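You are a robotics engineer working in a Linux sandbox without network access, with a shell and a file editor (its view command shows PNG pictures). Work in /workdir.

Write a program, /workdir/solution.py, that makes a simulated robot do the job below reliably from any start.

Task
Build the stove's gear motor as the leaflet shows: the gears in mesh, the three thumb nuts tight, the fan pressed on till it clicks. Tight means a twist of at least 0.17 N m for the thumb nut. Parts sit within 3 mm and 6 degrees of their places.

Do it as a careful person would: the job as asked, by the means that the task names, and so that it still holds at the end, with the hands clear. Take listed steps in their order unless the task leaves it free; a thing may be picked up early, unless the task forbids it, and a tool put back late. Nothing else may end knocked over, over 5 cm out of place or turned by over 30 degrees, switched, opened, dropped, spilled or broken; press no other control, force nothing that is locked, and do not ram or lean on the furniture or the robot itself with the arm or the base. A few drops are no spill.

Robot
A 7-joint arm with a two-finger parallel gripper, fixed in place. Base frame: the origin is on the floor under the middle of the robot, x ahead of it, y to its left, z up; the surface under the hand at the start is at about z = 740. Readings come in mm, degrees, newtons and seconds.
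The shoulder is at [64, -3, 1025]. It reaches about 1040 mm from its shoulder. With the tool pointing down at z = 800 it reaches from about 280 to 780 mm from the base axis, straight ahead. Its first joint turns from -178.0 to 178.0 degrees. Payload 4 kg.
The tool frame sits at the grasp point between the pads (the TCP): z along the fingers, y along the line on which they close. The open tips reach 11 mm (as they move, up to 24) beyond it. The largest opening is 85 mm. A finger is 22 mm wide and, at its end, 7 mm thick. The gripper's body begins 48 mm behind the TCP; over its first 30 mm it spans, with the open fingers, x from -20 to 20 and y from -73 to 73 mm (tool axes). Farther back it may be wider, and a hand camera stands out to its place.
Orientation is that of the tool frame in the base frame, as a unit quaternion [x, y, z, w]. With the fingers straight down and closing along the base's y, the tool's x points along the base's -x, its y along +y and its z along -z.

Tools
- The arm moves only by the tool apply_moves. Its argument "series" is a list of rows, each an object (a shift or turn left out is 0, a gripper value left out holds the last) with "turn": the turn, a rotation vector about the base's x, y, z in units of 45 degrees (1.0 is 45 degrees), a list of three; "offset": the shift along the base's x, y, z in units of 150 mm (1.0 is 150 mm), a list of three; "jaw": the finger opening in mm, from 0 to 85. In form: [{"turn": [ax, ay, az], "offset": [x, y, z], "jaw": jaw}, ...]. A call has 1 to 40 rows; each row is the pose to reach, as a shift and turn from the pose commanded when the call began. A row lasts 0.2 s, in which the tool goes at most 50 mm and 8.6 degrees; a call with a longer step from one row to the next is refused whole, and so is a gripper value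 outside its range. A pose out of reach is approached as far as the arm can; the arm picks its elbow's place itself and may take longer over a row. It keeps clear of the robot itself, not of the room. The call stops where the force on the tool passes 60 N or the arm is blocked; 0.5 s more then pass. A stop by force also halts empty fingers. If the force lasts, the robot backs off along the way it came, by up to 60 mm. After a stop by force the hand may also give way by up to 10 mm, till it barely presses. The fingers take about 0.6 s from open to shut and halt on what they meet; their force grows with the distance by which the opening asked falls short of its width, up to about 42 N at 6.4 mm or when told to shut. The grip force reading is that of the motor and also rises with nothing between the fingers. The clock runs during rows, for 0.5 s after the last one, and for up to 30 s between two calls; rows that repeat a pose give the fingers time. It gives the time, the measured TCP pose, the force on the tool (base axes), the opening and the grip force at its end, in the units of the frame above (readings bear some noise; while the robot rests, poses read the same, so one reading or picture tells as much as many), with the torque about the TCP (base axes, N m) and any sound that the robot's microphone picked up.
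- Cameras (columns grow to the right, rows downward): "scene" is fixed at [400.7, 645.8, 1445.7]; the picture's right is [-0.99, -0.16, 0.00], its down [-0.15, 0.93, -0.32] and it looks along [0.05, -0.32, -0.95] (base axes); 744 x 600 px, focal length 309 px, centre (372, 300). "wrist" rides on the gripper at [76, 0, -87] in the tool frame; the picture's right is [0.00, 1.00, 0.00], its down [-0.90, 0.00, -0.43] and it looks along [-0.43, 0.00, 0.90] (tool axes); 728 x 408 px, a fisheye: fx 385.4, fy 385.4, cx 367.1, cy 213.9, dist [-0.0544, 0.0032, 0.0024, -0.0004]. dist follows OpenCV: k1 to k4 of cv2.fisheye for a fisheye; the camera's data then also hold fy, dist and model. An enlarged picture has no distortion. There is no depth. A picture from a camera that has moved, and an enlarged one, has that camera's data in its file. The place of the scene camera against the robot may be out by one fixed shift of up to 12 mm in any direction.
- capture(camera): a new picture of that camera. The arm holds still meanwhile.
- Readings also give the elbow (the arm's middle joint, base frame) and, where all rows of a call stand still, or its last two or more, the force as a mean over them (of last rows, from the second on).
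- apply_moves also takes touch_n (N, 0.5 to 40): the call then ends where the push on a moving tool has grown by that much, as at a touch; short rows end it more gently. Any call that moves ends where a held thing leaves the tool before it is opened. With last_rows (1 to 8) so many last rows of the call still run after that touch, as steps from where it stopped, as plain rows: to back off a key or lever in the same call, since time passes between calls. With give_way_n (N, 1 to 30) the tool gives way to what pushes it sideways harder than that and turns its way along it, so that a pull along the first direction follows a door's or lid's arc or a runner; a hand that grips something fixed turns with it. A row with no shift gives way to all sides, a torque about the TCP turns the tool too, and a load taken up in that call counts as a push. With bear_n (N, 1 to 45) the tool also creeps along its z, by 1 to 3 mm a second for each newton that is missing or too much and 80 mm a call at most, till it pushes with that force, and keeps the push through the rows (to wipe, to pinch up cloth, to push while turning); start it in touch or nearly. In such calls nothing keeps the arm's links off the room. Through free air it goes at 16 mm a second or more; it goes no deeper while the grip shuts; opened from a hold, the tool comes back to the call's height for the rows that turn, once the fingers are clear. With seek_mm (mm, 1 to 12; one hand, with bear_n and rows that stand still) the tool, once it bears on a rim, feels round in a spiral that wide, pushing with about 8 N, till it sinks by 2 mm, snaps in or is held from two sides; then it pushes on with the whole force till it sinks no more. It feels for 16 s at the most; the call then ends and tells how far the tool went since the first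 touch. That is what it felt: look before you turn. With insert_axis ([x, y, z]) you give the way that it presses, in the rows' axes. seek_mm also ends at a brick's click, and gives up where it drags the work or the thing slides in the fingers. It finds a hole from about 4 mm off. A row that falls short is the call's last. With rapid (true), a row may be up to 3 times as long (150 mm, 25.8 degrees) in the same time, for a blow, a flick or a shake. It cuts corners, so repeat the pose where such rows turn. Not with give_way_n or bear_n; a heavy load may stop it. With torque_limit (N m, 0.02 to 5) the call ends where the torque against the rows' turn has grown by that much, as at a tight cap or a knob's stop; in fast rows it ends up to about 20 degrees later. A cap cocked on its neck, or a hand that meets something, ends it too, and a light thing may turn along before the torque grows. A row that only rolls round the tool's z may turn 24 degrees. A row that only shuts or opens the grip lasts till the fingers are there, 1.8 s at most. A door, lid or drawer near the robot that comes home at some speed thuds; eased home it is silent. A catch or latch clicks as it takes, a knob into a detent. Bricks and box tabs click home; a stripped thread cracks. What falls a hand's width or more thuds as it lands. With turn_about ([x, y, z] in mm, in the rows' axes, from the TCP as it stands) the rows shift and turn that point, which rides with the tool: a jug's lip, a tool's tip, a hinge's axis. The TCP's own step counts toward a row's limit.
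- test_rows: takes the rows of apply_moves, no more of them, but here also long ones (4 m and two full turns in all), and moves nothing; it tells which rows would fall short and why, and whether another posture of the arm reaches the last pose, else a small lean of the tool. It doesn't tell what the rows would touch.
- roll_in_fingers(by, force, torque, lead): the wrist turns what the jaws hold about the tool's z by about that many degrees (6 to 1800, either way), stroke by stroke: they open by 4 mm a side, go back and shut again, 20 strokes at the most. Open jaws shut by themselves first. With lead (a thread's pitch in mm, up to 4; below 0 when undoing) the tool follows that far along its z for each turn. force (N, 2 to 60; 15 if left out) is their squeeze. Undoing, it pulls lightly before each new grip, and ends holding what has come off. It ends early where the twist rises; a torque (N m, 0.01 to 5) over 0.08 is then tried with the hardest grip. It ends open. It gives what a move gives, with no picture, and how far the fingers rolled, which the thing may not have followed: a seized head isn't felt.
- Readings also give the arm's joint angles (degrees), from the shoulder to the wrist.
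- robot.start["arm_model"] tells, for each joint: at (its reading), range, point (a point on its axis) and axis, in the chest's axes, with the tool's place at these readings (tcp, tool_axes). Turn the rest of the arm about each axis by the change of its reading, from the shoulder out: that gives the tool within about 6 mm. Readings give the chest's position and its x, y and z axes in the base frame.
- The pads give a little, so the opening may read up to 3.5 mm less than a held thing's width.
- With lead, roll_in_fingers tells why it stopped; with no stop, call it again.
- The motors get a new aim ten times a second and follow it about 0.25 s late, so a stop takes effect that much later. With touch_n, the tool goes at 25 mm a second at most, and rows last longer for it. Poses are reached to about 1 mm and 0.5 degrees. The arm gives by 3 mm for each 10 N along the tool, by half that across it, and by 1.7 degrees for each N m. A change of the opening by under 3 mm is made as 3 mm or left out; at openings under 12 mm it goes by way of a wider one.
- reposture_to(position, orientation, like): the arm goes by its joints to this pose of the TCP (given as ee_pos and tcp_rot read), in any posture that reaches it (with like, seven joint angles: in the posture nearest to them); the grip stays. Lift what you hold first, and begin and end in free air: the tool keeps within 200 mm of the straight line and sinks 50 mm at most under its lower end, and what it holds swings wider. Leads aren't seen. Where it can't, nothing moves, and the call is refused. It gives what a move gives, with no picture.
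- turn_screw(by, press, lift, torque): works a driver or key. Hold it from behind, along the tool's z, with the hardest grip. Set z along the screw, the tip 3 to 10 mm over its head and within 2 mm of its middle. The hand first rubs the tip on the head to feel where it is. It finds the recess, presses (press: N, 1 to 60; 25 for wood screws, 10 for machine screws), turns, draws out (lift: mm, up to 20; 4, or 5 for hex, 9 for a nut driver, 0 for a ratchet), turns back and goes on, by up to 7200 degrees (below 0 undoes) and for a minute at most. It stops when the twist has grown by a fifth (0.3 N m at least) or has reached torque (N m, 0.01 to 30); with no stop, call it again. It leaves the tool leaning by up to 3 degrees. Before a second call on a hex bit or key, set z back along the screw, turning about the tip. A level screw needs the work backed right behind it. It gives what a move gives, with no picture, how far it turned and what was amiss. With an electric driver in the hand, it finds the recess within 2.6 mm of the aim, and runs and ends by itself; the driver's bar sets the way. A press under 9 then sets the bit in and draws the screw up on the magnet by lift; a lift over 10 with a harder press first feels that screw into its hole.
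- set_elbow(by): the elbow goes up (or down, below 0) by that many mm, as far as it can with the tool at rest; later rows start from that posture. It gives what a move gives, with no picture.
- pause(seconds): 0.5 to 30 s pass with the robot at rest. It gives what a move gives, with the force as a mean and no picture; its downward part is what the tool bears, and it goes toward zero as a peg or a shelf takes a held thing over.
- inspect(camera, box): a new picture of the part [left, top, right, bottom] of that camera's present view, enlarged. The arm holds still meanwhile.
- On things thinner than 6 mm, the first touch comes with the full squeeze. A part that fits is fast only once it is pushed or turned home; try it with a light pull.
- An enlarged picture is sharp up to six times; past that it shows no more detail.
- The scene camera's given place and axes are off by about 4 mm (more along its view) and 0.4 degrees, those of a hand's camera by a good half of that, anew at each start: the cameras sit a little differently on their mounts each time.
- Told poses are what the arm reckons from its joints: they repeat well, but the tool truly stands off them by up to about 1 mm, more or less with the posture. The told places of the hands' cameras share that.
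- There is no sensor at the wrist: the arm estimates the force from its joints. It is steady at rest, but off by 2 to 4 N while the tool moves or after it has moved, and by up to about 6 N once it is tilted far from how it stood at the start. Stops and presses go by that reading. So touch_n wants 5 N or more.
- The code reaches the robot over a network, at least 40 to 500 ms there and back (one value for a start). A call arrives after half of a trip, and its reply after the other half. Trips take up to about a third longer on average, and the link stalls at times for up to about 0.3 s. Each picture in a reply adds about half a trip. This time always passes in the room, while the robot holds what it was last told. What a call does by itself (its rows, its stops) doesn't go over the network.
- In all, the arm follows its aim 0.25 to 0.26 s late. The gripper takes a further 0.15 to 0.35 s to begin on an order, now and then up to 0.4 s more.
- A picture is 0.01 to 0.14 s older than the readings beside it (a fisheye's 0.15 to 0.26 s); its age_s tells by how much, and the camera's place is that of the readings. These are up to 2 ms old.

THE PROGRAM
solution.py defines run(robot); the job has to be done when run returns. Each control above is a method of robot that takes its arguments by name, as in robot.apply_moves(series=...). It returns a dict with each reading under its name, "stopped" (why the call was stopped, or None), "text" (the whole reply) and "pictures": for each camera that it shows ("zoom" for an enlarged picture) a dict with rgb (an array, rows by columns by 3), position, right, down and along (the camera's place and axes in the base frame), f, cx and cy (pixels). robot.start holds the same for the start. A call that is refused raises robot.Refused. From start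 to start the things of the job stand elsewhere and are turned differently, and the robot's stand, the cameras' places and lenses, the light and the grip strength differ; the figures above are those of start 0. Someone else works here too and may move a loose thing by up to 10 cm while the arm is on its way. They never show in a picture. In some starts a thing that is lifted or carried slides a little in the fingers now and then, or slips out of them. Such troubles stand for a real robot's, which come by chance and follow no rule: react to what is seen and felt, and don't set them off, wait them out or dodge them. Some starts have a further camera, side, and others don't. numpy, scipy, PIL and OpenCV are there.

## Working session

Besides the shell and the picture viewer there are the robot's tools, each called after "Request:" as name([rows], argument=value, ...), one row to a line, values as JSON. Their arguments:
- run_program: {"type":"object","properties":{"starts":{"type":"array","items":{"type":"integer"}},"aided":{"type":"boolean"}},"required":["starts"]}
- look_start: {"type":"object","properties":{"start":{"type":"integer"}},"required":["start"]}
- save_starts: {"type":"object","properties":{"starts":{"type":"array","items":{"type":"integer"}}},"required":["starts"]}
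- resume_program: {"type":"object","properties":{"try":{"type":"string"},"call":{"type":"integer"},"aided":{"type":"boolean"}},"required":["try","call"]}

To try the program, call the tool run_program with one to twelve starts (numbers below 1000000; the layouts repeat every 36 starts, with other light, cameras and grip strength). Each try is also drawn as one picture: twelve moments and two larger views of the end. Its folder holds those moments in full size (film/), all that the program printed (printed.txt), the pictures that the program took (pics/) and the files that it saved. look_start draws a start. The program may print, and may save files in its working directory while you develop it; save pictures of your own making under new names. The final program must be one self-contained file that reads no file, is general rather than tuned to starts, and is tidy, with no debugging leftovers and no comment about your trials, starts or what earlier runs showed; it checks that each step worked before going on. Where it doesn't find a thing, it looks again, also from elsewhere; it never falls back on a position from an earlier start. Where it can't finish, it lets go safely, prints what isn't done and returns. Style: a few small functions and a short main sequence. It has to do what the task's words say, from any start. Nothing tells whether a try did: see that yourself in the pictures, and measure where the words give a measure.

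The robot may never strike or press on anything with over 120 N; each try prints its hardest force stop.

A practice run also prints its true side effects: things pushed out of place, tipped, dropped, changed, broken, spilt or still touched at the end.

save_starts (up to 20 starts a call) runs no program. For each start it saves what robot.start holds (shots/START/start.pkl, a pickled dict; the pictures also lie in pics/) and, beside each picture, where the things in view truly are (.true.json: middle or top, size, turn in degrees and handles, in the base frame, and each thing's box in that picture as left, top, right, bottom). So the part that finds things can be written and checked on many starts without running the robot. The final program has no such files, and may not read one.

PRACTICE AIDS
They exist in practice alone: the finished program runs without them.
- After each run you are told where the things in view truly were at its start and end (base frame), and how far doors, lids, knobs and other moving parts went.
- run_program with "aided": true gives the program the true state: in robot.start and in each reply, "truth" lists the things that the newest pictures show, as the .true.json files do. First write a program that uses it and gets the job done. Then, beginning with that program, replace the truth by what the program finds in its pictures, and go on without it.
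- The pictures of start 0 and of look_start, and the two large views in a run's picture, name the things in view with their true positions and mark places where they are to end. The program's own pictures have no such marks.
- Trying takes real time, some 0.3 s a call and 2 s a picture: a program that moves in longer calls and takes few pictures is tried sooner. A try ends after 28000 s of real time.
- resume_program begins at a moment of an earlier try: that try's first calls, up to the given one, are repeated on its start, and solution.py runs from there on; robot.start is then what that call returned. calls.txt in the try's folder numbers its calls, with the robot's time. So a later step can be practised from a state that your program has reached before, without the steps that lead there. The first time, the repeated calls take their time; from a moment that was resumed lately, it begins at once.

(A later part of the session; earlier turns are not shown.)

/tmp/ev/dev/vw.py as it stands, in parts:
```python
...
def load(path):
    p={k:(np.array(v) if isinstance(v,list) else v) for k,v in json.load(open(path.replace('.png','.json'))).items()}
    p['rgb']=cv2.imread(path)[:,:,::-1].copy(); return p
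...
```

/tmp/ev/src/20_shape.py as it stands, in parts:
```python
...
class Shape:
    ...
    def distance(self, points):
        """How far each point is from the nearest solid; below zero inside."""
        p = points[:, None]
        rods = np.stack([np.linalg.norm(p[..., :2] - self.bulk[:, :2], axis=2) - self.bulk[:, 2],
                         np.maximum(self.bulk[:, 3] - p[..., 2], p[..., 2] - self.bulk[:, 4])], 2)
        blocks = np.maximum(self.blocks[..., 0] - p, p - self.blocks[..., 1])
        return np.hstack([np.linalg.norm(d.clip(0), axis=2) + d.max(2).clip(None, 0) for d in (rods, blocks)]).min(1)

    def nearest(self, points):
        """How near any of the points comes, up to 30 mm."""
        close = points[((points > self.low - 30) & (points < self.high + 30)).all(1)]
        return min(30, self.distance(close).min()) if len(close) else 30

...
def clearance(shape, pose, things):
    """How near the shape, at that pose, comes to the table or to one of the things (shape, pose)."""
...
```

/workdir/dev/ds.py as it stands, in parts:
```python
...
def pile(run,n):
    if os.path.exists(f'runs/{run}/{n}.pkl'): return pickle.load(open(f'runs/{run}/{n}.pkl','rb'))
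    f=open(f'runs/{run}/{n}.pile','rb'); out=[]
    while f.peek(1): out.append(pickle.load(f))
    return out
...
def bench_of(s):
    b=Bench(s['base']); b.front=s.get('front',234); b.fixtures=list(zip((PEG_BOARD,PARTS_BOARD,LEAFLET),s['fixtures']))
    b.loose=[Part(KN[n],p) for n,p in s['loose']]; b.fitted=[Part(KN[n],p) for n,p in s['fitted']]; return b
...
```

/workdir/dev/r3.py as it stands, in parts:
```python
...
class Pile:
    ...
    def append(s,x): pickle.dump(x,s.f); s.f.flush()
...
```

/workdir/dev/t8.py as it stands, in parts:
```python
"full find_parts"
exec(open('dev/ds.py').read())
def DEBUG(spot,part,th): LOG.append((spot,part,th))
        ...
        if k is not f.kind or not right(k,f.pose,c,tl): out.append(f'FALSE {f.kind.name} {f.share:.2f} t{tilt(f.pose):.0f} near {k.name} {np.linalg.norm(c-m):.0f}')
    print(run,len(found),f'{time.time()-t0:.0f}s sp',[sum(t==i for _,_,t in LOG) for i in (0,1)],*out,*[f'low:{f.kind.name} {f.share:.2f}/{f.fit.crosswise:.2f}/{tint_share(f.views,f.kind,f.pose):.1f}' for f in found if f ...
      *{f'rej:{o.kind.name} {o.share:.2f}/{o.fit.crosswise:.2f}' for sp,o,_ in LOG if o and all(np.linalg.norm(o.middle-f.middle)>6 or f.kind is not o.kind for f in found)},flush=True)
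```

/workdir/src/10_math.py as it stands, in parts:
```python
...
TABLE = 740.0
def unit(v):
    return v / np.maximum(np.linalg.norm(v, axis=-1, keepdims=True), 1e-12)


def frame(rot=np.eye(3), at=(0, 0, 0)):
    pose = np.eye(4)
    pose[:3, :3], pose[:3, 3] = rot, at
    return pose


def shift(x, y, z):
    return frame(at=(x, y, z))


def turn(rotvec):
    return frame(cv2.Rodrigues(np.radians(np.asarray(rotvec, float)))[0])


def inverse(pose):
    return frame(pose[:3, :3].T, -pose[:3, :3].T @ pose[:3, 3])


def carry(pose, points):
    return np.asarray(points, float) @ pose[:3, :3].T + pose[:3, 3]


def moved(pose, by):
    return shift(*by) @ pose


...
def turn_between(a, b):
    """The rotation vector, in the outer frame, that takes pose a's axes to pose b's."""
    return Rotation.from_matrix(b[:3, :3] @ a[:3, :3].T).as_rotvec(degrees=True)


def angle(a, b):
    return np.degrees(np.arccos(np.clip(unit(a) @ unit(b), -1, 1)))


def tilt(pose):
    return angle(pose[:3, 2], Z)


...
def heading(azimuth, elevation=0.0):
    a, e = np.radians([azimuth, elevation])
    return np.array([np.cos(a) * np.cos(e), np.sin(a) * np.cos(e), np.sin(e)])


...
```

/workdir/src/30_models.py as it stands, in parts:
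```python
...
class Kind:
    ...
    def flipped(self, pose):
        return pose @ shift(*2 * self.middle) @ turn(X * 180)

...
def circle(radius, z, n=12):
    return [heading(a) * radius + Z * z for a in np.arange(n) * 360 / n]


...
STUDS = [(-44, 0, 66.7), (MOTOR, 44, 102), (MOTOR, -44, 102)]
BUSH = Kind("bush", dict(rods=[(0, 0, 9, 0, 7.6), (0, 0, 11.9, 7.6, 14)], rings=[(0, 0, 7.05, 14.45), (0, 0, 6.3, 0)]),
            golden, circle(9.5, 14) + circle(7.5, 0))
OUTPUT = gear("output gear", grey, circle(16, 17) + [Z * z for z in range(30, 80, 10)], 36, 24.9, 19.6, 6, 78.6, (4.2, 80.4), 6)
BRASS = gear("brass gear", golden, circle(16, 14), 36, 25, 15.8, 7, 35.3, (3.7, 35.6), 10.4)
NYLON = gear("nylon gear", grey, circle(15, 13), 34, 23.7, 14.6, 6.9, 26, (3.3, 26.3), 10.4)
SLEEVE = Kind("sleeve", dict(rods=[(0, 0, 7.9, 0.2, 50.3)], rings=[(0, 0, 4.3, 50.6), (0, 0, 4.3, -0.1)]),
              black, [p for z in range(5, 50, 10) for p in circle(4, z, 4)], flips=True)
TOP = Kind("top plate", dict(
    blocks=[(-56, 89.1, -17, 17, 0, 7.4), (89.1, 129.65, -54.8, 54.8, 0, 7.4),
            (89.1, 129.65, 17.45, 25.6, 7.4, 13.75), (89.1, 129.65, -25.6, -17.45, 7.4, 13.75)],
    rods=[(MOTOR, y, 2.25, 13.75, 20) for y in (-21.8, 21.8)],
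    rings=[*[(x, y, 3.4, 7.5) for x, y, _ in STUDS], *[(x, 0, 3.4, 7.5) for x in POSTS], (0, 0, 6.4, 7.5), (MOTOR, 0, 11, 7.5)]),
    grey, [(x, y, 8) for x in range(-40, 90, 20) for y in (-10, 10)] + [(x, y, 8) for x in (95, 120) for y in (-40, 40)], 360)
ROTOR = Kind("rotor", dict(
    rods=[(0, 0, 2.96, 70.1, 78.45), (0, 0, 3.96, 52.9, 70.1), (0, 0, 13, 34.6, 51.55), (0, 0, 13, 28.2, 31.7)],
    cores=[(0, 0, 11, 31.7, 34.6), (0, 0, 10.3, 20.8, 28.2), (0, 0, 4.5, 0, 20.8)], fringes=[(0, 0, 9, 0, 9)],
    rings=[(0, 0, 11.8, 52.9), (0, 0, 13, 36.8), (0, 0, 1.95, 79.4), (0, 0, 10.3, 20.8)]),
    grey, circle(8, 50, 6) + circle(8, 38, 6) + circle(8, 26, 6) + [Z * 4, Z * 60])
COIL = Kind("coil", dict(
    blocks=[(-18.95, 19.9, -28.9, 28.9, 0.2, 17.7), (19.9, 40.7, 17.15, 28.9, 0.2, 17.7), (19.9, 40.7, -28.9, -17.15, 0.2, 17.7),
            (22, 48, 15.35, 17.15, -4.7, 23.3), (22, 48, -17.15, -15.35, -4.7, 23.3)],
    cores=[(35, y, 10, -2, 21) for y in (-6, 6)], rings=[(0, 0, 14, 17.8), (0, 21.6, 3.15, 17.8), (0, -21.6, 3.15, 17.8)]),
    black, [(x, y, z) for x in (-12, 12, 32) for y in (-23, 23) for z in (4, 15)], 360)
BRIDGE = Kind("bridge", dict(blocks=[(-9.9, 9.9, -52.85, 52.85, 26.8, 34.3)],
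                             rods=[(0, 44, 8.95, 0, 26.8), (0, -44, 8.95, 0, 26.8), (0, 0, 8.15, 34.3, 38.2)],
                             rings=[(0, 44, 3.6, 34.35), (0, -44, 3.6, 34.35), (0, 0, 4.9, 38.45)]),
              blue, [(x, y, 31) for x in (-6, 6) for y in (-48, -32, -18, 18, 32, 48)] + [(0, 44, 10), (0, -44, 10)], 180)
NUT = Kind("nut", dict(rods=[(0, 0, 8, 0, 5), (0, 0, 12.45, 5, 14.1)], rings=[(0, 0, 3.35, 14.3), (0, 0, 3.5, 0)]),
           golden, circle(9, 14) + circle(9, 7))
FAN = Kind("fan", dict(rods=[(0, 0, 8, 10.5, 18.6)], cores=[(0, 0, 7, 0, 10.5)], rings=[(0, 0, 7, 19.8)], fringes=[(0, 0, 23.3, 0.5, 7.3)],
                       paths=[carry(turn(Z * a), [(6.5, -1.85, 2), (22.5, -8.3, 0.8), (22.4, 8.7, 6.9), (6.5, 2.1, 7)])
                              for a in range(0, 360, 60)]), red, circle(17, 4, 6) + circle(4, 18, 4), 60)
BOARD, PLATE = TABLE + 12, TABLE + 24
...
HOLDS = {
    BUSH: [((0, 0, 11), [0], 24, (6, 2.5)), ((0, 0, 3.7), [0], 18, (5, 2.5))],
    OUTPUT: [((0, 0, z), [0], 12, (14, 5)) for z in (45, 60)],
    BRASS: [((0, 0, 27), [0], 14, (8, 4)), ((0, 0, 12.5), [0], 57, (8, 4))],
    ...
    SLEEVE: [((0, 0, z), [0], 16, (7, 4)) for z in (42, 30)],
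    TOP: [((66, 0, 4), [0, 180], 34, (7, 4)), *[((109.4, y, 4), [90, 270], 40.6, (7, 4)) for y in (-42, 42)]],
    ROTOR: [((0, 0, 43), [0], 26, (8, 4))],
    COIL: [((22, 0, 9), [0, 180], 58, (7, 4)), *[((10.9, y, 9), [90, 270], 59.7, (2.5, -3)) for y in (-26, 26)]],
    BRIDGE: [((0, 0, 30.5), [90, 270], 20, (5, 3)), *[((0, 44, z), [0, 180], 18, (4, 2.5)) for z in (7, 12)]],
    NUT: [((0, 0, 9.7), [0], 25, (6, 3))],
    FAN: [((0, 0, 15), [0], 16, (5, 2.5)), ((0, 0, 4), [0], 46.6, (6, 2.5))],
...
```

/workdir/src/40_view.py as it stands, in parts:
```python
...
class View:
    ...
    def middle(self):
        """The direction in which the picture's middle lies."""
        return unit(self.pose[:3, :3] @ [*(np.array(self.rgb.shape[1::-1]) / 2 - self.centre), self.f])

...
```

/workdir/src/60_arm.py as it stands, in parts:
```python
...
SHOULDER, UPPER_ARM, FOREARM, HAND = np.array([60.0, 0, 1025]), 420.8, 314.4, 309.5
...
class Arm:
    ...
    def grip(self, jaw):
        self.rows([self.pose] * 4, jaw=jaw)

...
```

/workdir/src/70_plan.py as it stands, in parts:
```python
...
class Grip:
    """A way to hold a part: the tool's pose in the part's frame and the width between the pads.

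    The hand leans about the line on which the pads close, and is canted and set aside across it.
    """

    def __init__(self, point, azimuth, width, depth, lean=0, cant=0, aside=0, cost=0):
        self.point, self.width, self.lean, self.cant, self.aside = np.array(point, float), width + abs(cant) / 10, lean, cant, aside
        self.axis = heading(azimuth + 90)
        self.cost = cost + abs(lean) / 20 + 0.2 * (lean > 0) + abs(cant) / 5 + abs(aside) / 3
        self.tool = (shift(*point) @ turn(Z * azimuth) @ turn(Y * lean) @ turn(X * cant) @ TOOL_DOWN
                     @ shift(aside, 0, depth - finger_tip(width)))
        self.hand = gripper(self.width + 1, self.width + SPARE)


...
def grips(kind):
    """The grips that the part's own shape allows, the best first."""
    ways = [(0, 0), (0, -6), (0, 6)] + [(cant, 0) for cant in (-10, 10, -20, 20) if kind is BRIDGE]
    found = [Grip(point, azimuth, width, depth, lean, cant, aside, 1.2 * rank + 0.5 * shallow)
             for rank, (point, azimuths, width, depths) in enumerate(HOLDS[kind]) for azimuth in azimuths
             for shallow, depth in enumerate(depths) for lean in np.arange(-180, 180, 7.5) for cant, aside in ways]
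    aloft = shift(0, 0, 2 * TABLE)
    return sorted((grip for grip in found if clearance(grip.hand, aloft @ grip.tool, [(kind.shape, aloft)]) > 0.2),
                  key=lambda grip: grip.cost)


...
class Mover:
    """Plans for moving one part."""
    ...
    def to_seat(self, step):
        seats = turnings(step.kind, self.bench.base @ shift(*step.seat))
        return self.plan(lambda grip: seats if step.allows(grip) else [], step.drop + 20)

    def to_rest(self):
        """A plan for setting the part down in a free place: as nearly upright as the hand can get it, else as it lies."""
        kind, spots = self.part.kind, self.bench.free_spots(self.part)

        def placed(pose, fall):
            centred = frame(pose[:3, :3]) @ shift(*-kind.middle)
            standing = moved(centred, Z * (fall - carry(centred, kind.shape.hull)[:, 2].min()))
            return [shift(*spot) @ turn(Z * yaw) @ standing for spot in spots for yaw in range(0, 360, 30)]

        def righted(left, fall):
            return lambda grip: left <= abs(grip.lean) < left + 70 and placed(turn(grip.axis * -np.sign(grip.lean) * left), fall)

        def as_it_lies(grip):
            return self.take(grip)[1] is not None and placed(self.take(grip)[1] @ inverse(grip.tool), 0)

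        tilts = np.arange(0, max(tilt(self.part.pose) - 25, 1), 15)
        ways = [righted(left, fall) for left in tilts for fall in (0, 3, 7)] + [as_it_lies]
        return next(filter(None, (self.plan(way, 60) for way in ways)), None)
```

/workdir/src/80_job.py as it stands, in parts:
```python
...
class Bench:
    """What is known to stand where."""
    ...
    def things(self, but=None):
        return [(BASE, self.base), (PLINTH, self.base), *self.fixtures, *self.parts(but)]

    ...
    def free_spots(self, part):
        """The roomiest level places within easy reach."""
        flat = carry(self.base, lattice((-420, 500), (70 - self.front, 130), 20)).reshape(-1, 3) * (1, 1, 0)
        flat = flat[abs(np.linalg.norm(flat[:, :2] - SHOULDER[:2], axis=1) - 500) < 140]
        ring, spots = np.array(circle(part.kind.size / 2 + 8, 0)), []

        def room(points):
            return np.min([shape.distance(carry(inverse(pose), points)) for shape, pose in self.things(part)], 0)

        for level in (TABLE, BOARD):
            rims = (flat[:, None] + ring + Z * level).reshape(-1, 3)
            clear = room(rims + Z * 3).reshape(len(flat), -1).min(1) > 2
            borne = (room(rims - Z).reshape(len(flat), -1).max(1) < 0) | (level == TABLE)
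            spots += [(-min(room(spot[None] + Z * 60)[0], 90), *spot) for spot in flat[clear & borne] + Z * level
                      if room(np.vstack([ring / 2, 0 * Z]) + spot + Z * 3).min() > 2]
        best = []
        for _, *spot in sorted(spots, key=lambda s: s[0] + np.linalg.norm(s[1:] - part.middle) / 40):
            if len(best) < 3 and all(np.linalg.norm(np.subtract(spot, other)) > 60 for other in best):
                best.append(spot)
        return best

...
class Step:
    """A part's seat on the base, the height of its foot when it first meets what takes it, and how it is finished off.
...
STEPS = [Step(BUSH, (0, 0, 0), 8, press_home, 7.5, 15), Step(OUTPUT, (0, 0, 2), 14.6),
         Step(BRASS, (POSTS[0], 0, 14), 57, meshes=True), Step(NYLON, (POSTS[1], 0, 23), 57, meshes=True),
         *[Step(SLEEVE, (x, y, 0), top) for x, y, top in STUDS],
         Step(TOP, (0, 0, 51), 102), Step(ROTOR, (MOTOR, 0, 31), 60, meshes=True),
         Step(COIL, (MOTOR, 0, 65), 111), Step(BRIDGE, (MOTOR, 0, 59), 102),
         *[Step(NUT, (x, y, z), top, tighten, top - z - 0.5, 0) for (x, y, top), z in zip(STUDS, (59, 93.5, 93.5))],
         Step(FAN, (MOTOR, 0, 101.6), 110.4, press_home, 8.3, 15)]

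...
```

```bash
cd /workdir; cat > dev/t30.py <<'E'
"Monte Carlo: can a fallen part be brought to its seat?"
exec(open('dev/ds.py').read())
rng=np.random.default_rng(int(sys.argv[1])); COUNT=int(sys.argv[2]); ONLY=sys.argv[3].split(',') if len(sys.argv)>3 else None
COM={BUSH:(0,0,8.3),OUTPUT:(0,0,24),BRASS:(0,0,13),NYLON:(0,0,11),SLEEVE:(0,0,25),TOP:(62,0,4),ROTOR:(0,0,38),COIL:(15,0,9),BRIDGE:(0,0,25),NUT:(0,0,8.4),FAN:(0,0,8)}
def settle(kind,rot):
    H=kind.shape.hull-COM[kind]
    for it in range(700):
        P=H@rot.T; w=np.exp(-(P[:,2]-P[:,2].min())/0.05); c=(P*w[:,None]).sum(0)/w.sum()
        rot=turn(unit(np.cross(c*(1,1,0),Z))*min(0.4,np.hypot(*c[:2])*0.1))[:3,:3]@rot
    return rot
def put(b,part,rot,xy):
    k=part.kind; p=frame(rot)@shift(*-k.middle); p=moved(p,np.r_[xy,-carry(p,k.shape.hull)[:,2].min()])
    for level in (TABLE,BOARD,PLATE):
        q=moved(p,Z*level)
        if clearance(k.shape,moved(q,Z*0.6),b.things(part))>0.1:
            return q if level==TABLE or min(s.distance(carry(inverse(pp),[np.r_[xy,level-1]])).min() for s,pp in b.things(part))<0 else None
runs=[f for f in sorted(glob.glob('runs/02[01]_*/states.pkl'))]
res={}
for n in range(COUNT):
    f=runs[rng.integers(len(runs))]; S=pickle.load(open(f,'rb'))
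    c=[i for i in range(len(S)) if not ONLY or STEPS[i].kind.name.split()[0] in ONLY]
    if not c: continue
    i=c[rng.integers(len(c))]; b=bench_of(S[i]); st=STEPS[i]; k=st.kind
    ps=[p for p in b.loose if p.kind is k]
    if not ps: continue
    part=ps[0]; rot=settle(k,Rotation.random(random_state=int(rng.integers(1e9))).as_matrix()); q=None
    for _ in range(30):
        q=put(b,part,rot,part.middle[:2]+rng.normal(0,35,2))
        if q is not None: break
    if q is None: continue
    part.pose=q; hist=[]; t0=time.time(); ok='LOOP'; first=q
    for _ in range(6):
        m=Mover(b,part); hist.append(f'{tilt(part.pose):.0f}')
        if m.to_seat(st): ok='ok'; break
        pl=m.to_rest()
        if not pl: ok='NONE'; break
        g,s,e=pl; held=inverse(s)@part.pose; new=e@held
        if k.flips and (e@inverse(g.tool))[2,2]*new[2,2]<0: new=k.flipped(new)
        hist.append(f'[{g.lean:.0f},{g.cant},{g.width:.0f}>{tilt(new):.0f}]')
        rot=settle(k,new[:3,:3]); p=frame(rot)@shift(*-k.middle); xy=carry(new,k.middle)[:2]
        lv=BOARD if carry(new,k.shape.hull)[:,2].min()>BOARD-1 else TABLE
        part.pose=moved(p,np.r_[xy,lv-carry(p,k.shape.hull)[:,2].min()])
    res.setdefault(k.name,[]).append(ok=='ok')
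    if ok!='ok' or len(hist)>5:
        print(ok,f.split('/')[1],i,k.name,'r',int(np.linalg.norm((part.middle-SHOULDER)[:2])),'at',carry(inverse(b.base),part.middle).round(),' '.join(hist),f'{time.time()-t0:.0f}s',flush=True)
        pickle.dump((f,i,first,part.pose),open('/tmp/fail.pile','ab'))
print({k:f'{sum(v)}/{len(v)}' for k,v in res.items()})
E
rm -f /tmp/fail.pile; export OMP_NUM_THREADS=1 OPENBLAS_NUM_THREADS=1; (timeout 560 python dev/t30.py 1 110 > view/o1.txt 2>&1 &  timeout 560 python dev/t30.py 2 110 > view/o2.txt 2>&1; wait); cat view/o1.txt view/o2.txt
```

```text
NONE 021_start46 7 top plate r 817 at [376.  87.  -1.] 0 5s
NONE 020_start55 7 top plate r 639 at [360.  36.  -1.] 176 [112,0,41>45] 0 3s
NONE 021_start57 7 top plate r 584 at [280.  28.  -7.] 176 3s
NONE 021_start46 7 top plate r 786 at [347.  70.  -1.] 0 1s
NONE 021_start46 7 top plate r 845 at [319. 160.  -7.] 175 1s
NONE 021_start64 7 top plate r 569 at [332.  62.  -2.] 0 2s
NONE 021_start68 1 output gear r 657 at [-119.   86.   -5.] 111 3s
NONE 020_start51 7 top plate r 735 at [360. 119.  81.] 90 0s
NONE 021_start49 7 top plate r 794 at [383.   6.  -2.] 0 1s
NONE 020_start65 7 top plate r 638 at [340.  -4.  -1.] 176 [112,0,41>45] 0 2s
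{'top plate': '1/10', 'sleeve': '26/26', 'coil': '8/8', 'rotor': '3/3', 'output gear': '10/11', 'nylon gear': '7/7', 'bridge': '9/9', 'nut': '14/14', 'fan': '8/8', 'brass gear': '3/3', 'bush': '11/11'}
NONE 020_start63 7 top plate r 774 at [332. 118.  -2.] 0 5s
NONE 021_start64 7 top plate r 524 at [340.  16.  -1.] 175 [-142,0,34>75] 0 3s
NONE 021_start46 7 top plate r 799 at [348.  85.  -1.] 0 0s
NONE 020_start71 7 top plate r 738 at [362.  87.  -7.] 175 1s
NONE 021_start56 7 top plate r 634 at [345.  37.  -7.] 176 1s
NONE 021_start67 7 top plate r 605 at [380.  16.  -1.] 176 [-128,0,41>60] 0 3s
NONE 021_start62 7 top plate r 794 at [357.  84.  -7.] 176 1s
NONE 020_start63 7 top plate r 675 at [262.  46.  -1.] 0 1s
{'nylon gear': '11/11', 'sleeve': '20/20', 'bush': '12/12', 'nut': '20/20', 'top plate': '1/9', 'bridge': '7/7', 'brass gear': '5/5', 'rotor': '7/7', 'output gear': '8/8', 'coil': '6/6', 'fan': '5/5'}
```

```bash
cd /workdir; python - <<'E'
import re
p='src/30_models.py'; s=open(p).read()
s=s.replace("TOP: [((66, 0, 4), [0, 180], 34, (7, 4)), *[((109.4, y, 4), [90, 270], 40.6, (7, 4)) for y in (-42, 42)]],",
"TOP: [((66, 0, 3.7), [0, 180], 34, (6.7, 3.7, 2)), *[((109.4, y, 3.7), [90, 270], 40.6, (6.7, 3.7, 2)) for y in (-42, 42)]],")
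open(p,'w').write(s)
p='src/70_plan.py'; s=open(p).read()
s=s.replace("""    The hand leans about the line on which the pads close, and is canted and set aside across it.
""","""    The hand leans about the line on which the pads close, and is canted and set aside across it.
    Canted by 90 degrees, it takes the part by its ends.
""")
s=s.replace("""        self.point, self.width, self.lean, self.cant, self.aside = np.array(point, float), width + abs(cant) / 10, lean, cant, aside
        self.axis = heading(azimuth + 90)
""","""        self.point, self.lean, self.cant, self.aside = np.array(point, float), lean, cant, aside
        self.axis, self.width = heading(azimuth + 90), width + abs(cant) % 90 / 10
""")
s=s.replace("""    aloft = shift(0, 0, 2 * TABLE)
""","""    found += [Grip(kind.middle, 0, np.ptp(kind.shape.hull[:, 2]), depth, cant=cant)
              for depth in (4, 0) for cant in (-90, 90) if kind in (BUSH, SLEEVE, NUT)]
    aloft = shift(0, 0, 2 * TABLE)
""")
open(p,'w').write(s)
p='src/80_job.py'; s=open(p).read()
s=s.replace("""         *[Step(NUT, (x, y, z), top, tighten, top - z - 0.5, 0) for (x, y, top), z in zip(STUDS, (59, 93.5, 93.5))],
""","""         # The nuts on the bridge come first: they hold the motor's parts down while the third is tightened.
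         *[Step(NUT, (x, y, z), top, tighten, top - z - 0.5, 0) for (x, y, top), z in zip(STUDS[::-1], (93.5, 93.5, 59))],
""")
open(p,'w').write(s)
E
sed -i 's/rng.normal(0,35,2)/rng.normal(0,55,2)/' dev/t30.py
cat > dev/t31.py <<'E'
exec(open('dev/ds.py').read())
s=pile('021_start49','again')[-1]['state']; b=bench_of(s); part=[p for p in b.loose if p.kind is NUT][0]
print(part.pose, part.middle)
pl=Mover(b,part).to_rest(); print(pl and (pl[0].lean,pl[0].cant,pl[0].width,pl[1],pl[2]))
E
python dev/t31.py
rm -f /tmp/fail.pile; export OMP_NUM_THREADS=1 OPENBLAS_NUM_THREADS=1; (timeout 520 python dev/t30.py 3 150 > view/o1.txt 2>&1 &  timeout 520 python dev/t30.py 4 60 top,output > view/o2.txt 2>&1; wait); cat view/o1.txt view/o2.txt
```

```text
NONE 020_start55 8 rotor r 335 at [-180. -138.    1.] 90 2s
NONE 020_start51 8 rotor r 364 at [-29. -94. -11.] 90 2s
NONE 020_start45 12 nut r 824 at [617. -36. -17.] 180 2s
NONE 020_start48 7 top plate r 864 at [399. 128.  -2.] 0 7s
NONE 020_start51 13 nut r 781 at [ 598. -111.  -17.] 180 2s
NONE 021_start64 8 rotor r 760 at [135. 253. -11.] 90 1s
NONE 021_start46 1 output gear r 495 at [-141.  -72.    7.] 111 4s
LOOP 020_start71 12 nut r 417 at [ 160. -164.  -17.] 180 [-180,0,25>120] 180 [-180,0,25>120] 180 [-180,0,25>120] 180 [-180,0,25>120] 180 [-180,0,25>120] 180 [-180,0,25>120] 18s
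NONE 021_start49 13 nut r 818 at [486. -92.  -5.] 180 3s
NONE 021_start46 7 top plate r 877 at [394. 149.  -7.] 176 1s
NONE 020_start63 7 top plate r 660 at [304.  -4.  -1.] 161 3s
NONE 021_start68 7 top plate r 730 at [338.  52.  -7.] 176 2s
{'output gear': '8/9', 'bush': '16/16', 'brass gear': '13/13', 'nut': '31/35', 'coil': '11/11', 'sleeve': '28/28', 'rotor': '8/11', 'fan': '4/4', 'bridge': '10/10', 'nylon gear': '5/5', 'top plate': '4/8'}
NONE 021_start49 7 top plate r 841 at [402.  57.  -1.] 0 0s
NONE 020_start63 7 top plate r 833 at [386. 152.  -7.] 175 1s
NONE 021_start46 7 top plate r 808 at [326. 111.  -7.] 176 1s
NONE 021_start62 7 top plate r 813 at [417.  53.  -2.] 0 0s
NONE 021_start62 7 top plate r 761 at [337.  58.  -7.] 176 1s
NONE 020_start71 1 output gear r 705 at [-21. 187.  -5.] 111 2s
NONE 020_start48 7 top plate r 745 at [316.  42.  -7.] 176 2s
NONE 021_start68 7 top plate r 737 at [314.  75.  -1.] 0 1s
NONE 020_start48 7 top plate r 789 at [251. 133.  -7.] 176 1s
NONE 020_start51 7 top plate r 701 at [324. 104.  -7.] 175 1s
NONE 021_start64 1 output gear r 688 at [-297.  -74.    7.] 111 3s
NONE 020_start71 1 output gear r 760 at [ 17. 238.  -5.] 111 2s
NONE 020_start71 7 top plate r 762 at [439.  56.  -7.] 176 1s
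NONE 021_start49 7 top plate r 774 at [396. -39.  -7.] 176 1s
NONE 021_start46 7 top plate r 892 at [423. 146.  -7.] 175 1s
NONE 020_start71 7 top plate r 721 at [369.  60.  -3.] 168 2s
NONE 020_start48 7 top plate r 799 at [288. 124.  -2.] 0 1s
{'top plate': '16/30', 'output gear': '27/30'}Traceback (most recent call last):
  File "/workdir/dev/t31.py", line 2, in <module>
    s=pile('021_start49','again')[-1]['state']; b=bench_of(s); part=[p for p in b.loose if p.kind is NUT][0]
                                                                    ~~~~~~~~~~~~~~~~~~~~~~~~~~~~~~~~~~~~~^^^
IndexError: list index out of range
```

```bash
cd /workdir; python - <<'E'
p='src/30_models.py'; s=open(p).read()
s=s.replace("34, (6.7, 3.7, 2)), *[((109.4, y, 3.7), [90, 270], 40.6, (6.7, 3.7, 2))","34, (6.7, 3.7, 2, 0)), *[((109.4, y, 3.7), [90, 270], 40.6, (6.7, 3.7, 2, 0))")
s=s.replace("NUT: [((0, 0, 9.7), [0], 25, (6, 3))],","NUT: [((0, 0, 9.7), [0], 25, (6, 3, 1))],")
s=s.replace("BUSH: [((0, 0, 11), [0], 24, (6, 2.5)),","BUSH: [((0, 0, 11), [0], 24, (6, 2.5, 1)),")
open(p,'w').write(s)
E
cat > dev/t31.py <<'E'
exec(open('dev/ds.py').read())
h=open('/tmp/fail.pile','rb'); F=[]
while h.peek(1): F.append(pickle.load(h))
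for f,i,first,pose in F:
    b=bench_of(pickle.load(open(f,'rb'))[i]); k=STEPS[i].kind; part=[p for p in b.loose if p.kind is k][0]; part.pose=pose
    m=Mover(b,part); G=[g for g in grips(k) if m.take(g)[1] is not None]
    free=Mover(Bench(b.base),part); free.things=[]; GF=[g for g in grips(k) if free.take(g)[1] is not None]
    pl=m.to_seat(STEPS[i]) or m.to_rest()
    near=sorted((round(clearance(k.shape,pose,[t])+0,1) if 0 else round(t[0].nearest(carry(inverse(t[1])@pose,k.shape.hull+k.middle*0+0)),0),[n for n,v in globals().items() if v is t[0] or getattr(v,'shape',0) is t[0]][0]) for t in b.things(part))[:3]
    print(k.name,'tilt',int(tilt(pose)),'r',int(np.linalg.norm((part.middle-SHOULDER)[:2])),'axis vs radial',int(angle(pose[:3,0 if k is TOP else 2]*(1,1,0),(part.middle-SHOULDER)*(1,1,0))),'takes',len(G),'unhindered',len(GF),'plan',pl and (pl[0].lean,pl[0].width),near,flush=True)
E
timeout 550 python dev/t31.py
```

```text
top plate tilt 0 r 841 axis vs radial 12 takes 3 unhindered 61 plan (np.float64(-30.0), 34.0) [(np.float64(-0.0), 'PARTS_BOARD'), (30, 'BASE'), (30, 'BRASS')]
top plate tilt 175 r 833 axis vs radial 153 takes 215 unhindered 242 plan None [(np.float64(1.0), 'PARTS_BOARD'), (30, 'BASE'), (30, 'BRASS')]
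top plate tilt 175 r 808 axis vs radial 178 takes 39 unhindered 40 plan None [(np.float64(0.0), 'PARTS_BOARD'), (30, 'BASE'), (30, 'BRASS')]
top plate tilt 0 r 813 axis vs radial 98 takes 7 unhindered 75 plan (np.float64(-7.5), 40.6) [(np.float64(0.0), 'PARTS_BOARD'), (30, 'BASE'), (30, 'BRASS')]
top plate tilt 175 r 761 axis vs radial 89 takes 79 unhindered 80 plan None [(np.float64(0.0), 'PARTS_BOARD'), (30, 'BASE'), (30, 'BRASS')]
output gear tilt 110 r 705 axis vs radial 17 takes 0 unhindered 14 plan None [(np.float64(17.0), 'LEAFLET'), (30, 'BASE'), (30, 'BRASS')]
top plate tilt 175 r 745 axis vs radial 35 takes 213 unhindered 375 plan None [(np.float64(0.0), 'PARTS_BOARD'), (np.float64(13.0), 'BRIDGE'), (30, 'BASE')]
top plate tilt 0 r 737 axis vs radial 44 takes 20 unhindered 381 plan (np.float64(-15.0), 34.0) [(np.float64(0.0), 'PARTS_BOARD'), (30, 'BASE'), (30, 'BRASS')]
top plate tilt 175 r 789 axis vs radial 70 takes 164 unhindered 184 plan None [(np.float64(-0.0), 'PARTS_BOARD'), (30, 'BASE'), (30, 'BRASS')]
top plate tilt 175 r 701 axis vs radial 3 takes 47 unhindered 48 plan None [(np.float64(0.0), 'PARTS_BOARD'), (30, 'BASE'), (30, 'BRASS')]
output gear tilt 111 r 688 axis vs radial 54 takes 0 unhindered 134 plan None [(np.float64(0.0), 'PEG_BOARD'), (np.float64(4.0), 'SLEEVE'), (30, 'BASE')]
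output gear tilt 110 r 760 axis vs radial 141 takes 0 unhindered 102 plan None [(np.float64(7.0), 'LEAFLET'), (30, 'BASE'), (30, 'BRASS')]
top plate tilt 175 r 762 axis vs radial 5 takes 38 unhindered 40 plan None [(np.float64(0.0), 'PARTS_BOARD'), (30, 'BASE'), (30, 'BRASS')]
top plate tilt 175 r 774 axis vs radial 29 takes 98 unhindered 120 plan None [(np.float64(-0.0), 'PARTS_BOARD'), (np.float64(4.0), 'FAN'), (30, 'BASE')]
top plate tilt 175 r 892 axis vs radial 162 takes 40 unhindered 40 plan None [(np.float64(0.0), 'PARTS_BOARD'), (30, 'BASE'), (30, 'BRASS')]
top plate tilt 168 r 721 axis vs radial 150 takes 467 unhindered 573 plan None [(np.float64(-0.0), 'PARTS_BOARD'), (np.float64(28.0), 'COIL'), (30, 'BASE')]
top plate tilt 0 r 799 axis vs radial 42 takes 28 unhindered 174 plan (np.float64(-30.0), 34.0) [(np.float64(-0.0), 'PARTS_BOARD'), (np.float64(23.0), 'BRIDGE'), (30, 'BASE')]
rotor tilt 89 r 335 axis vs radial 4 takes 0 unhindered 125 plan None [(np.float64(0.0), 'PEG_BOARD'), (30, 'BASE'), (30, 'BRASS')]
rotor tilt 90 r 364 axis vs radial 44 takes 0 unhindered 94 plan None [(np.float64(0.0), 'PLINTH'), (np.float64(15.0), 'BASE'), (30, 'BRASS')]
nut tilt 180 r 824 axis vs radial 90 takes 4 unhindered 4 plan (np.float64(-150.0), 25.0) [(30, 'BASE'), (30, 'BRASS'), (30, 'BRIDGE')]
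top plate tilt 0 r 864 axis vs radial 32 takes 0 unhindered 60 plan None [(np.float64(0.0), 'PARTS_BOARD'), (np.float64(27.0), 'NUT'), (30, 'BASE')]
nut tilt 180 r 781 axis vs radial 89 takes 6 unhindered 6 plan (np.float64(-150.0), 25.0) [(30, 'BASE'), (30, 'BRASS'), (30, 'BRIDGE')]
rotor tilt 89 r 760 axis vs radial 61 takes 0 unhindered 64 plan None [(np.float64(16.0), 'LEAFLET'), (30, 'BASE'), (30, 'BRASS')]
output gear tilt 110 r 495 axis vs radial 13 takes 0 unhindered 118 plan None [(np.float64(0.0), 'PEG_BOARD'), (30, 'BASE'), (30, 'BRASS')]
nut tilt 180 r 417 axis vs radial 92 takes 20 unhindered 20 plan (np.float64(-150.0), 25.0) [(30, 'BASE'), (30, 'BRASS'), (30, 'BRIDGE')]
nut tilt 180 r 818 axis vs radial 89 takes 4 unhindered 96 plan (np.float64(-150.0), 25.0) [(np.float64(-0.0), 'PARTS_BOARD'), (np.float64(28.0), 'FAN'), (30, 'BASE')]
top plate tilt 175 r 877 axis vs radial 102 takes 58 unhindered 88 plan None [(np.float64(0.0), 'PARTS_BOARD'), (30, 'BASE'), (30, 'BRASS')]
top plate tilt 161 r 660 axis vs radial 150 takes 552 unhindered 632 plan None [(np.float64(-0.0), 'PARTS_BOARD'), (30, 'BASE'), (30, 'BRASS')]
top plate tilt 175 r 730 axis vs radial 104 takes 188 unhindered 262 plan None [(np.float64(-0.0), 'PARTS_BOARD'), (np.float64(1.0), 'COIL'), (30, 'BASE')]
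```

```bash
cd /workdir; python - <<'E'
p='src/30_models.py'; s=open(p).read()
s=s.replace("OUTPUT: [((0, 0, z), [0], 12, (14, 5)) for z in (45, 60)],","OUTPUT: [*[((0, 0, z), [0], 12, (14, 5)) for z in (45, 60)], ((0, 0, 16.4), [0], 57, (8, 4))],")
s=s.replace("ROTOR: [((0, 0, 43), [0], 26, (8, 4))],","ROTOR: [((0, 0, 43), [0], 26, (8, 4)), ((0, 0, 62), [0], 8, (6, 3)), ((0, 0, 15), [0], 9, (6, 3))],")
open(p,'w').write(s)
p='src/80_job.py'; s=open(p).read()
s=s.replace("ring, spots = np.array(circle(part.kind.size / 2 + 8, 0)), []","ring, spots = np.array(circle(min(part.kind.size / 2 + 8, 70), 0)), []")
open(p,'w').write(s)
p='src/70_plan.py'; s=open(p).read()
old=s[s.index("        def placed(pose, fall):"):s.index("        tilts = np.arange")]
new='''        @functools.cache
        def placed(rotvec, fall):
            centred = turn(rotvec) @ shift(*-kind.middle)
            standing = moved(centred, -Z * carry(centred, kind.shape.hull)[:, 2].min())
            poses = [shift(*spot) @ turn(Z * yaw) @ standing for spot in spots for yaw in range(0, 360, 30)]
            return [moved(pose, Z * fall) for pose in poses if clearance(kind.shape, moved(pose, Z * 4), self.things) > 3]

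        def righted(left, fall):
            return lambda grip: left <= abs(grip.lean) < left + 70 and placed(tuple(grip.axis * -np.sign(grip.lean) * left), fall)

        def as_it_lies(grip):
            tool = self.take(grip)[1]
            return tool is not None and placed(tuple(turn_between(grip.tool, tool).round(3)), 0)

'''
s=s.replace(old,new)
open(p,'w').write(s)
E
python -V; timeout 550 python dev/t31.py | cut -c1-110
```

```text
Python 3.13.15
top plate tilt 0 r 841 axis vs radial 12 takes 3 unhindered 61 plan (np.float64(-30.0), 34.0) [(np.float64(-0.
top plate tilt 175 r 833 axis vs radial 153 takes 215 unhindered 242 plan (np.float64(112.5), 40.6) [(np.float
top plate tilt 175 r 808 axis vs radial 178 takes 39 unhindered 40 plan (np.float64(142.5), 34.0) [(np.float64
top plate tilt 0 r 813 axis vs radial 98 takes 7 unhindered 75 plan (np.float64(-7.5), 40.6) [(np.float64(0.0)
top plate tilt 175 r 761 axis vs radial 89 takes 79 unhindered 80 plan (np.float64(150.0), 40.6) [(np.float64(
output gear tilt 110 r 705 axis vs radial 17 takes 68 unhindered 96 plan (np.float64(-112.5), 57.0) [(np.float
top plate tilt 175 r 745 axis vs radial 35 takes 213 unhindered 375 plan (np.float64(112.5), 40.6) [(np.float6
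top plate tilt 0 r 737 axis vs radial 44 takes 20 unhindered 381 plan (np.float64(-15.0), 34.0) [(np.float64(0
top plate tilt 175 r 789 axis vs radial 70 takes 164 unhindered 184 plan (np.float64(135.0), 40.6) [(np.float6
top plate tilt 175 r 701 axis vs radial 3 takes 47 unhindered 48 plan (np.float64(157.5), 34.0) [(np.float64(0
output gear tilt 111 r 688 axis vs radial 54 takes 167 unhindered 309 plan (np.float64(-67.5), 57.0) [(np.floa
output gear tilt 110 r 760 axis vs radial 141 takes 0 unhindered 204 plan None [(np.float64(7.0), 'LEAFLET'), 
top plate tilt 175 r 762 axis vs radial 5 takes 38 unhindered 40 plan (np.float64(150.0), 34.0) [(np.float64(0
top plate tilt 175 r 774 axis vs radial 29 takes 98 unhindered 120 plan (np.float64(142.5), 34.0) [(np.float64
top plate tilt 175 r 892 axis vs radial 162 takes 40 unhindered 40 plan (np.float64(127.5), 34.0) [(np.float64
top plate tilt 168 r 721 axis vs radial 150 takes 467 unhindered 573 plan (np.float64(142.5), 40.6) [(np.float
top plate tilt 0 r 799 axis vs radial 42 takes 28 unhindered 174 plan (np.float64(-30.0), 34.0) [(np.float64(-
rotor tilt 89 r 335 axis vs radial 4 takes 0 unhindered 163 plan None [(np.float64(0.0), 'PEG_BOARD'), (30, 'B
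rotor tilt 90 r 364 axis vs radial 44 takes 0 unhindered 117 plan None [(np.float64(0.0), 'PLINTH'), (np.float
nut tilt 180 r 824 axis vs radial 90 takes 4 unhindered 4 plan (np.float64(-150.0), 25.0) [(30, 'BASE'), (30, 
top plate tilt 0 r 864 axis vs radial 32 takes 0 unhindered 60 plan None [(np.float64(0.0), 'PARTS_BOARD'), (n
nut tilt 180 r 781 axis vs radial 89 takes 6 unhindered 6 plan (np.float64(-150.0), 25.0) [(30, 'BASE'), (30, 
rotor tilt 89 r 760 axis vs radial 61 takes 0 unhindered 78 plan None [(np.float64(16.0), 'LEAFLET'), (30, 'BA
output gear tilt 110 r 495 axis vs radial 13 takes 106 unhindered 232 plan (np.float64(-75.0), 57.0) [(np.floa
nut tilt 180 r 417 axis vs radial 92 takes 20 unhindered 20 plan (np.float64(-150.0), 25.0) [(30, 'BASE'), (30
nut tilt 180 r 818 axis vs radial 89 takes 4 unhindered 96 plan (np.float64(-150.0), 25.0) [(np.float64(-0.0),
top plate tilt 175 r 877 axis vs radial 102 takes 58 unhindered 88 plan (np.float64(142.5), 40.6) [(np.float64
top plate tilt 161 r 660 axis vs radial 150 takes 552 unhindered 632 plan (np.float64(97.5), 40.6) [(np.float6
top plate tilt 175 r 730 axis vs radial 104 takes 188 unhindered 262 plan (np.float64(120.0), 34.0) [(np.float
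```

```bash
cd /workdir; cat src/40_view.py; rm -f /tmp/fail.pile; export OMP_NUM_THREADS=1 OPENBLAS_NUM_THREADS=1; (timeout 500 python dev/t30.py 5 130 > view/o1.txt 2>&1 &  timeout 500 python dev/t30.py 6 70 nut,rotor,top,bush > view/o2.txt 2>&1; wait); cat view/o1.txt view/o2.txt
```

```text
# ---------------------------------------------------------------- pictures and edge fitting

@functools.lru_cache(20)
def blurred(view, level):
    return cv2.GaussianBlur(np.sqrt((view.rgb + np.float32(8)) / 263), (0, 0), 0.8 * 2 ** (level / 2))


class View:
    """An undistorted picture, the place of its camera and the things (shape, pose) known to be in the way."""

    def __init__(self, picture, mount=np.eye(4), screens=()):
        axes = np.column_stack([picture[name] for name in ("right", "down", "along")])
        self.told = frame(Rotation.from_matrix(axes).as_matrix(), picture["position"])
        self.pose = self.told @ mount
        self.f, self.centre = picture["f"], np.array([picture["cx"], picture["cy"]]) - 0.5
        self.rgb, self.screens, self.original = np.ascontiguousarray(picture["rgb"]), list(screens), self

    @property
    def eye(self):
        return self.pose[:3, 3]

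    @property
    def middle(self):
        """The direction in which the picture's middle lies."""
        return unit(self.pose[:3, :3] @ [*(np.array(self.rgb.shape[1::-1]) / 2 - self.centre), self.f])

    def behind(self, things):
        """The same view with further things in the way."""
        view = copy.copy(self)
        view.screens = self.screens + list(things)
        return view

    def project(self, points):
        local = (points - self.eye) @ self.pose[:3, :3]
        return self.centre + self.f * local[..., :2] / np.maximum(local[..., 2:], 1)

    def scale(self, point):
        """Pixels to the millimetre at that point."""
        return self.f / max((point - self.eye) @ self.pose[:3, 2], 1)

    def shows(self, points, margin=3):
        uv = self.project(points)
        seen = ((uv > margin) & (uv < np.array(self.rgb.shape[1::-1]) - margin)).all(-1)
        for shape, pose in self.screens:
            back = inverse(pose)
            seen[seen] = ~shape.hides(carry(back, points[seen]), carry(back, self.eye), 0.3)
        return seen

    def tones(self, blur):
        return blurred(self.original, max(0, round(2 * np.log2(blur / 0.8))))

    def outline(self, shape, pose, every=1):
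        """The shape's edge points that show (in its own frame), their pixels and their normals."""
        points, tangents = shape.edges(carry(inverse(pose), self.eye), every)
        seen = self.shows(carry(pose, points))
        points, tangents = points[seen], tangents[seen]
        uv = self.project(carry(pose, points))
        along = unit(self.project(carry(pose, points + 0.1 * tangents)) - uv)
        return points, uv, along[:, ::-1] * (1, -1)

    def snap(self, uv, normals, reach):
        """How far along each normal (pixels, within reach) the picture's edge lies, and how clear it is (0 to 1)."""
        if not len(uv):
            return np.zeros(0), np.zeros(0)
        step, ticks = max(0.5, reach / 8), np.arange(-10, 11)
        span = max(step, 1.0)
        grid = (uv[:, None, None] + normals[:, None, None] * (ticks * step)[:, None, None]
                + (normals[:, ::-1] * (1, -1))[:, None, None] * np.array([-1.5, 0, 1.5])[:, None] * span)
        taps = cv2.remap(self.tones(0.8 * span), grid.reshape(len(uv), -1, 2).astype(np.float32), None,
                         cv2.INTER_LINEAR, borderMode=cv2.BORDER_REPLICATE)
        profile = taps.reshape(len(uv), len(ticks), 3, 3).mean(2)
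        slope = np.linalg.norm(profile[:, 2:] - profile[:, :-2], axis=2) * span / step
        before, peak, after = slope[:, :-2], slope[:, 1:-1], slope[:, 2:]
        clear = peak ** 2 / (peak ** 2 + 0.05 ** 2) * ((peak >= before) & (peak > after))
        best = (clear * peak ** 0.25 * np.exp(-0.5 * (ticks[2:-2] * step / (0.7 * reach)) ** 2)).argmax(1)
        before, peak, after, clear = (a[np.arange(len(uv)), best] for a in (before, peak, after, clear))
        between = 0.5 * (after - before) / np.maximum(2 * peak - before - after, 1e-6)
        return (ticks[2:-2][best] + between.clip(-0.5, 0.5)) * step, clear


def adjust(pairs, place, spread, reaches, x=None):
    """The parameters x that lay each (view, shape) of pairs, at the poses place(x), on its picture's edges.

    spread tells how far each parameter may be from zero; reaches, how far (mm) to look for edges in each round.
    """
    spread = np.asarray(spread, float)
    x = np.zeros(len(spread)) if x is None else x
    for reach in reaches:
        found = []
        for (view, shape), pose in zip(pairs, place(x)):
            points, uv, normals = view.outline(shape, pose, 1 if reach < 1.5 else 2)
            scale = view.scale(pose[:3, 3])
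            off, clear = view.snap(uv, normals, max(reach * scale, 1.5))
            found.append((view, points, normals / scale, ((uv * normals).sum(1) + off) / scale, clear))

        def misses(x):
            return np.concatenate([(view.project(carry(pose, points)) * normals).sum(1) - aim
                                   for (view, points, normals, aim, _), pose in zip(found, place(x))])

        miss, clear = misses(x), np.concatenate([f[4] for f in found])
        slopes = np.column_stack([(misses(x + d) - miss) / 0.01 for d in 0.01 * np.eye(len(x))])
        change = np.zeros(len(x))
        for width in (0.6 * reach, 0.35 * reach, 0.25 * reach):
            weight = clear / (1 + ((miss + slopes @ change) / width) ** 2) ** 2 / (0.4 + 0.5 * reach) ** 2
            change = -np.linalg.solve(slopes.T * weight @ slopes + np.diag(spread ** -2.0),
                                      slopes.T * weight @ miss + x / spread ** 2)
        x = x + change
    return x


def narrowing(reach):
    return np.geomspace(reach, 0.5, 2 + int(3 * np.log(2 * reach)))


def borne_out(view, shape, pose):
    """How surely (0 to 1) the picture has an edge at each of the shape's edge points, and at those that run the worst way."""
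    _, uv, normals = view.outline(shape, pose)
    slack = max(0.45 * view.scale(pose[:3, 3]), 1.0)
    off, clear = view.snap(uv, normals, 2.5 * slack)
    marks = clear * np.exp(-0.5 * (off / slack) ** 4)
    return marks, linalg.eigvalsh(normals.T * marks @ normals, normals.T @ normals + np.eye(2))[0]


class Fit:
    """The pose, shifted and turned along the axes of the frame about, at which the shape fits the pictures best.

    share is the part of its edges that they bear out, crosswise that of those running the worst way;
    weight grows with the share and with the number of edges.
    Each picture may be off by a little; with lead, the first is taken as it is.
    """

    def __init__(self, views, shape, pose, about, spread, reaches=(3, 2, 1.5, 1, 0.7, 0.5), lead=False):
        plays = [1e-3] + [1.0] * (len(views) - 1) if lead or len(views) == 1 else [0.5] * len(views)

        def place(x):
            self.pose = nudged(about, x) @ inverse(about) @ pose
            return [moved(self.pose, view.pose[:3, :2] @ off) for view, off in zip(views, x[6:].reshape(-1, 2))]

        x = adjust([(view, shape) for view in views], place, [*spread, *np.repeat(plays, 2)], reaches)
        marks, worst = zip(*(borne_out(view, shape, seen) for view, seen in zip(views, place(x))))
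        self.shares, self.crosswise, marks = [m.sum() / (len(m) + 5) for m in marks], np.mean(worst), np.concatenate(marks)
        self.share = marks.sum() / (len(marks) + 10)
        self.weight = (self.share - 0.25) * np.sqrt(len(marks) / len(views))


def tinted(rgb, tint):
    return tint(*np.moveaxis(rgb.astype(np.float32), -1, 0)).astype(np.float32)


def facing(view, point, mm, half):
    """The view as a camera would have it that looks straight at the point, with mm to the pixel, 2 * half across."""
    rot = (swing(view.pose[:3, 2], point - view.eye) @ view.pose)[:3, :3]
    f = np.linalg.norm(point - view.eye) / mm
    source = np.array([[view.f, 0, view.centre[0]], [0, view.f, view.centre[1]], [0, 0, 1]])
    warp = source @ view.pose[:3, :3].T @ rot @ np.linalg.inv([[f, 0, half], [0, f, half], [0, 0, 1]])
    smooth = cv2.GaussianBlur(view.rgb, (0, 0), max(0.3, 0.4 * mm * view.scale(point)))
    rgb = cv2.warpPerspective(smooth, warp, (2 * half, 2 * half), flags=cv2.INTER_LINEAR | cv2.WARP_INVERSE_MAP,
                              borderMode=cv2.BORDER_REPLICATE)
    return View(dict(right=rot[:, 0], down=rot[:, 1], along=rot[:, 2], position=view.eye, f=f,
                     cx=half + 0.5, cy=half + 0.5, rgb=rgb))


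def edge_layers(view):
    """How clear an edge there is in each of eight directions, at half the picture's size."""
    dx, dy = (cv2.Sobel(view.tones(0.8), -1, *order) / 4 for order in ((1, 0), (0, 1)))
    cross, odd = 2 * (dx * dy).sum(2), (dx * dx - dy * dy).sum(2)
    power, direction = np.hypot(cross, odd), np.arctan2(cross, odd)
    clear = power / (power + 0.06 ** 2)
    layers = np.array([cv2.GaussianBlur(cv2.dilate(clear * np.cos(direction - k * np.pi / 4).clip(0) ** 2, np.ones((3, 3))),
                                        (0, 0), 1.3)[::2, ::2] for k in range(8)], np.float32)
    return layers - 0.6 * layers.mean(0)


def search(views, kind, around, radius, attitudes, highest):
    """The likeliest rough poses, upright and not, of a thing of that kind in one of the attitudes.

    Its middle is within radius of the point, and its foot at most highest above the table.
    """
    cell, around = max(kind.size / 36, highest / 100), np.r_[around[:2], TABLE + highest / 2 + 3]
    slide, margin = int((radius + 12 + highest / 2) / cell), int(0.62 * kind.size / cell) + 2
    across = np.arange(-radius, radius + 0.1, cell)
    heights = np.arange(TABLE, TABLE + highest + 4 + kind.size / 2, 1.5 * cell)
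    spots = np.stack(np.meshgrid(heights, around[0] + across, around[1] + across, indexing="ij"), -1)[..., [1, 2, 0]]
    patches = []
    for view in views:
        patch = facing(view, around, cell / 2, 2 * (slide + margin))
        layers = np.concatenate([edge_layers(patch), tinted(patch.rgb, kind.tint)[None, ::2, ::2]])
        cells = np.rint((patch.project(spots) - patch.centre) / 2 + slide).astype(int).clip(0, 2 * slide - 1)
        patches.append((patch, sliding_window_view(layers, (2 * slide, 2 * slide), (1, 2)), cells[..., 1] * 2 * slide + cells[..., 0]))
    found = []
    for attitude in attitudes:
        pose = shift(*around) @ attitude @ shift(*-kind.middle)
        feet = heights - around[2] + carry(pose, kind.shape.hull)[:, 2].min() - TABLE
        levels = np.flatnonzero((feet > -cell) & (feet < highest + cell))
        total = np.zeros((len(levels), len(across), len(across)), np.float32)
        for patch, windows, cells in patches:
            _, uv, normals = patch.outline(kind.sketch, pose)
            bins = np.rint(np.arctan2(normals[:, 1], normals[:, 0]) * 8 / np.pi).astype(int) % 8
            u, v = (np.rint(uv / 2).astype(int) - slide).clip(0, 2 * margin).T
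            score = windows[bins, v, u].sum(0) / (len(uv) + 5)
            u, v = (np.rint(patch.project(carry(pose, kind.flesh)) / 2).astype(int) - slide).clip(0, 2 * margin).T
            total += (score + 0.4 * windows[8, v, u].mean(0)).ravel()[cells[levels]]
        level, i, j = np.unravel_index(total.argmax(), total.shape)
        found.append((total.max(), moved(pose, spots[levels[level], i, j] - around)))
    found.sort(key=lambda one: -one[0])
    best = {True: [], False: []}
    for score, pose in found:
        group = best[tilt(pose) < 20]
        if score > 0.75 * found[0][0] and len(group) < 2 and all(kind.apart(pose, other) > 3.5 * cell for other in group):
            group.append(pose)
    return best[True] + best[False]
NONE 021_start56 11 nut r 482 at [ 30. -36.  11.] 47 28s
NONE 020_start51 10 bridge r 863 at [495. 169.  -2.] 88 4s
NONE 021_start64 8 rotor r 777 at [ 37. 250. -11.] 90 2s
{'nut': '32/33', 'fan': '9/9', 'bush': '9/9', 'coil': '6/6', 'sleeve': '24/24', 'output gear': '8/8', 'bridge': '5/6', 'brass gear': '5/5', 'nylon gear': '9/9', 'rotor': '15/16', 'top plate': '5/5'}
NONE 020_start48 7 top plate r 826 at [322. 135.  -2.] 0 1s
NONE 020_start65 0 bush r 731 at [-197.  126.  -13.] 69 2s
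{'nut': '35/35', 'top plate': '14/15', 'rotor': '8/8', 'bush': '11/12'}
```

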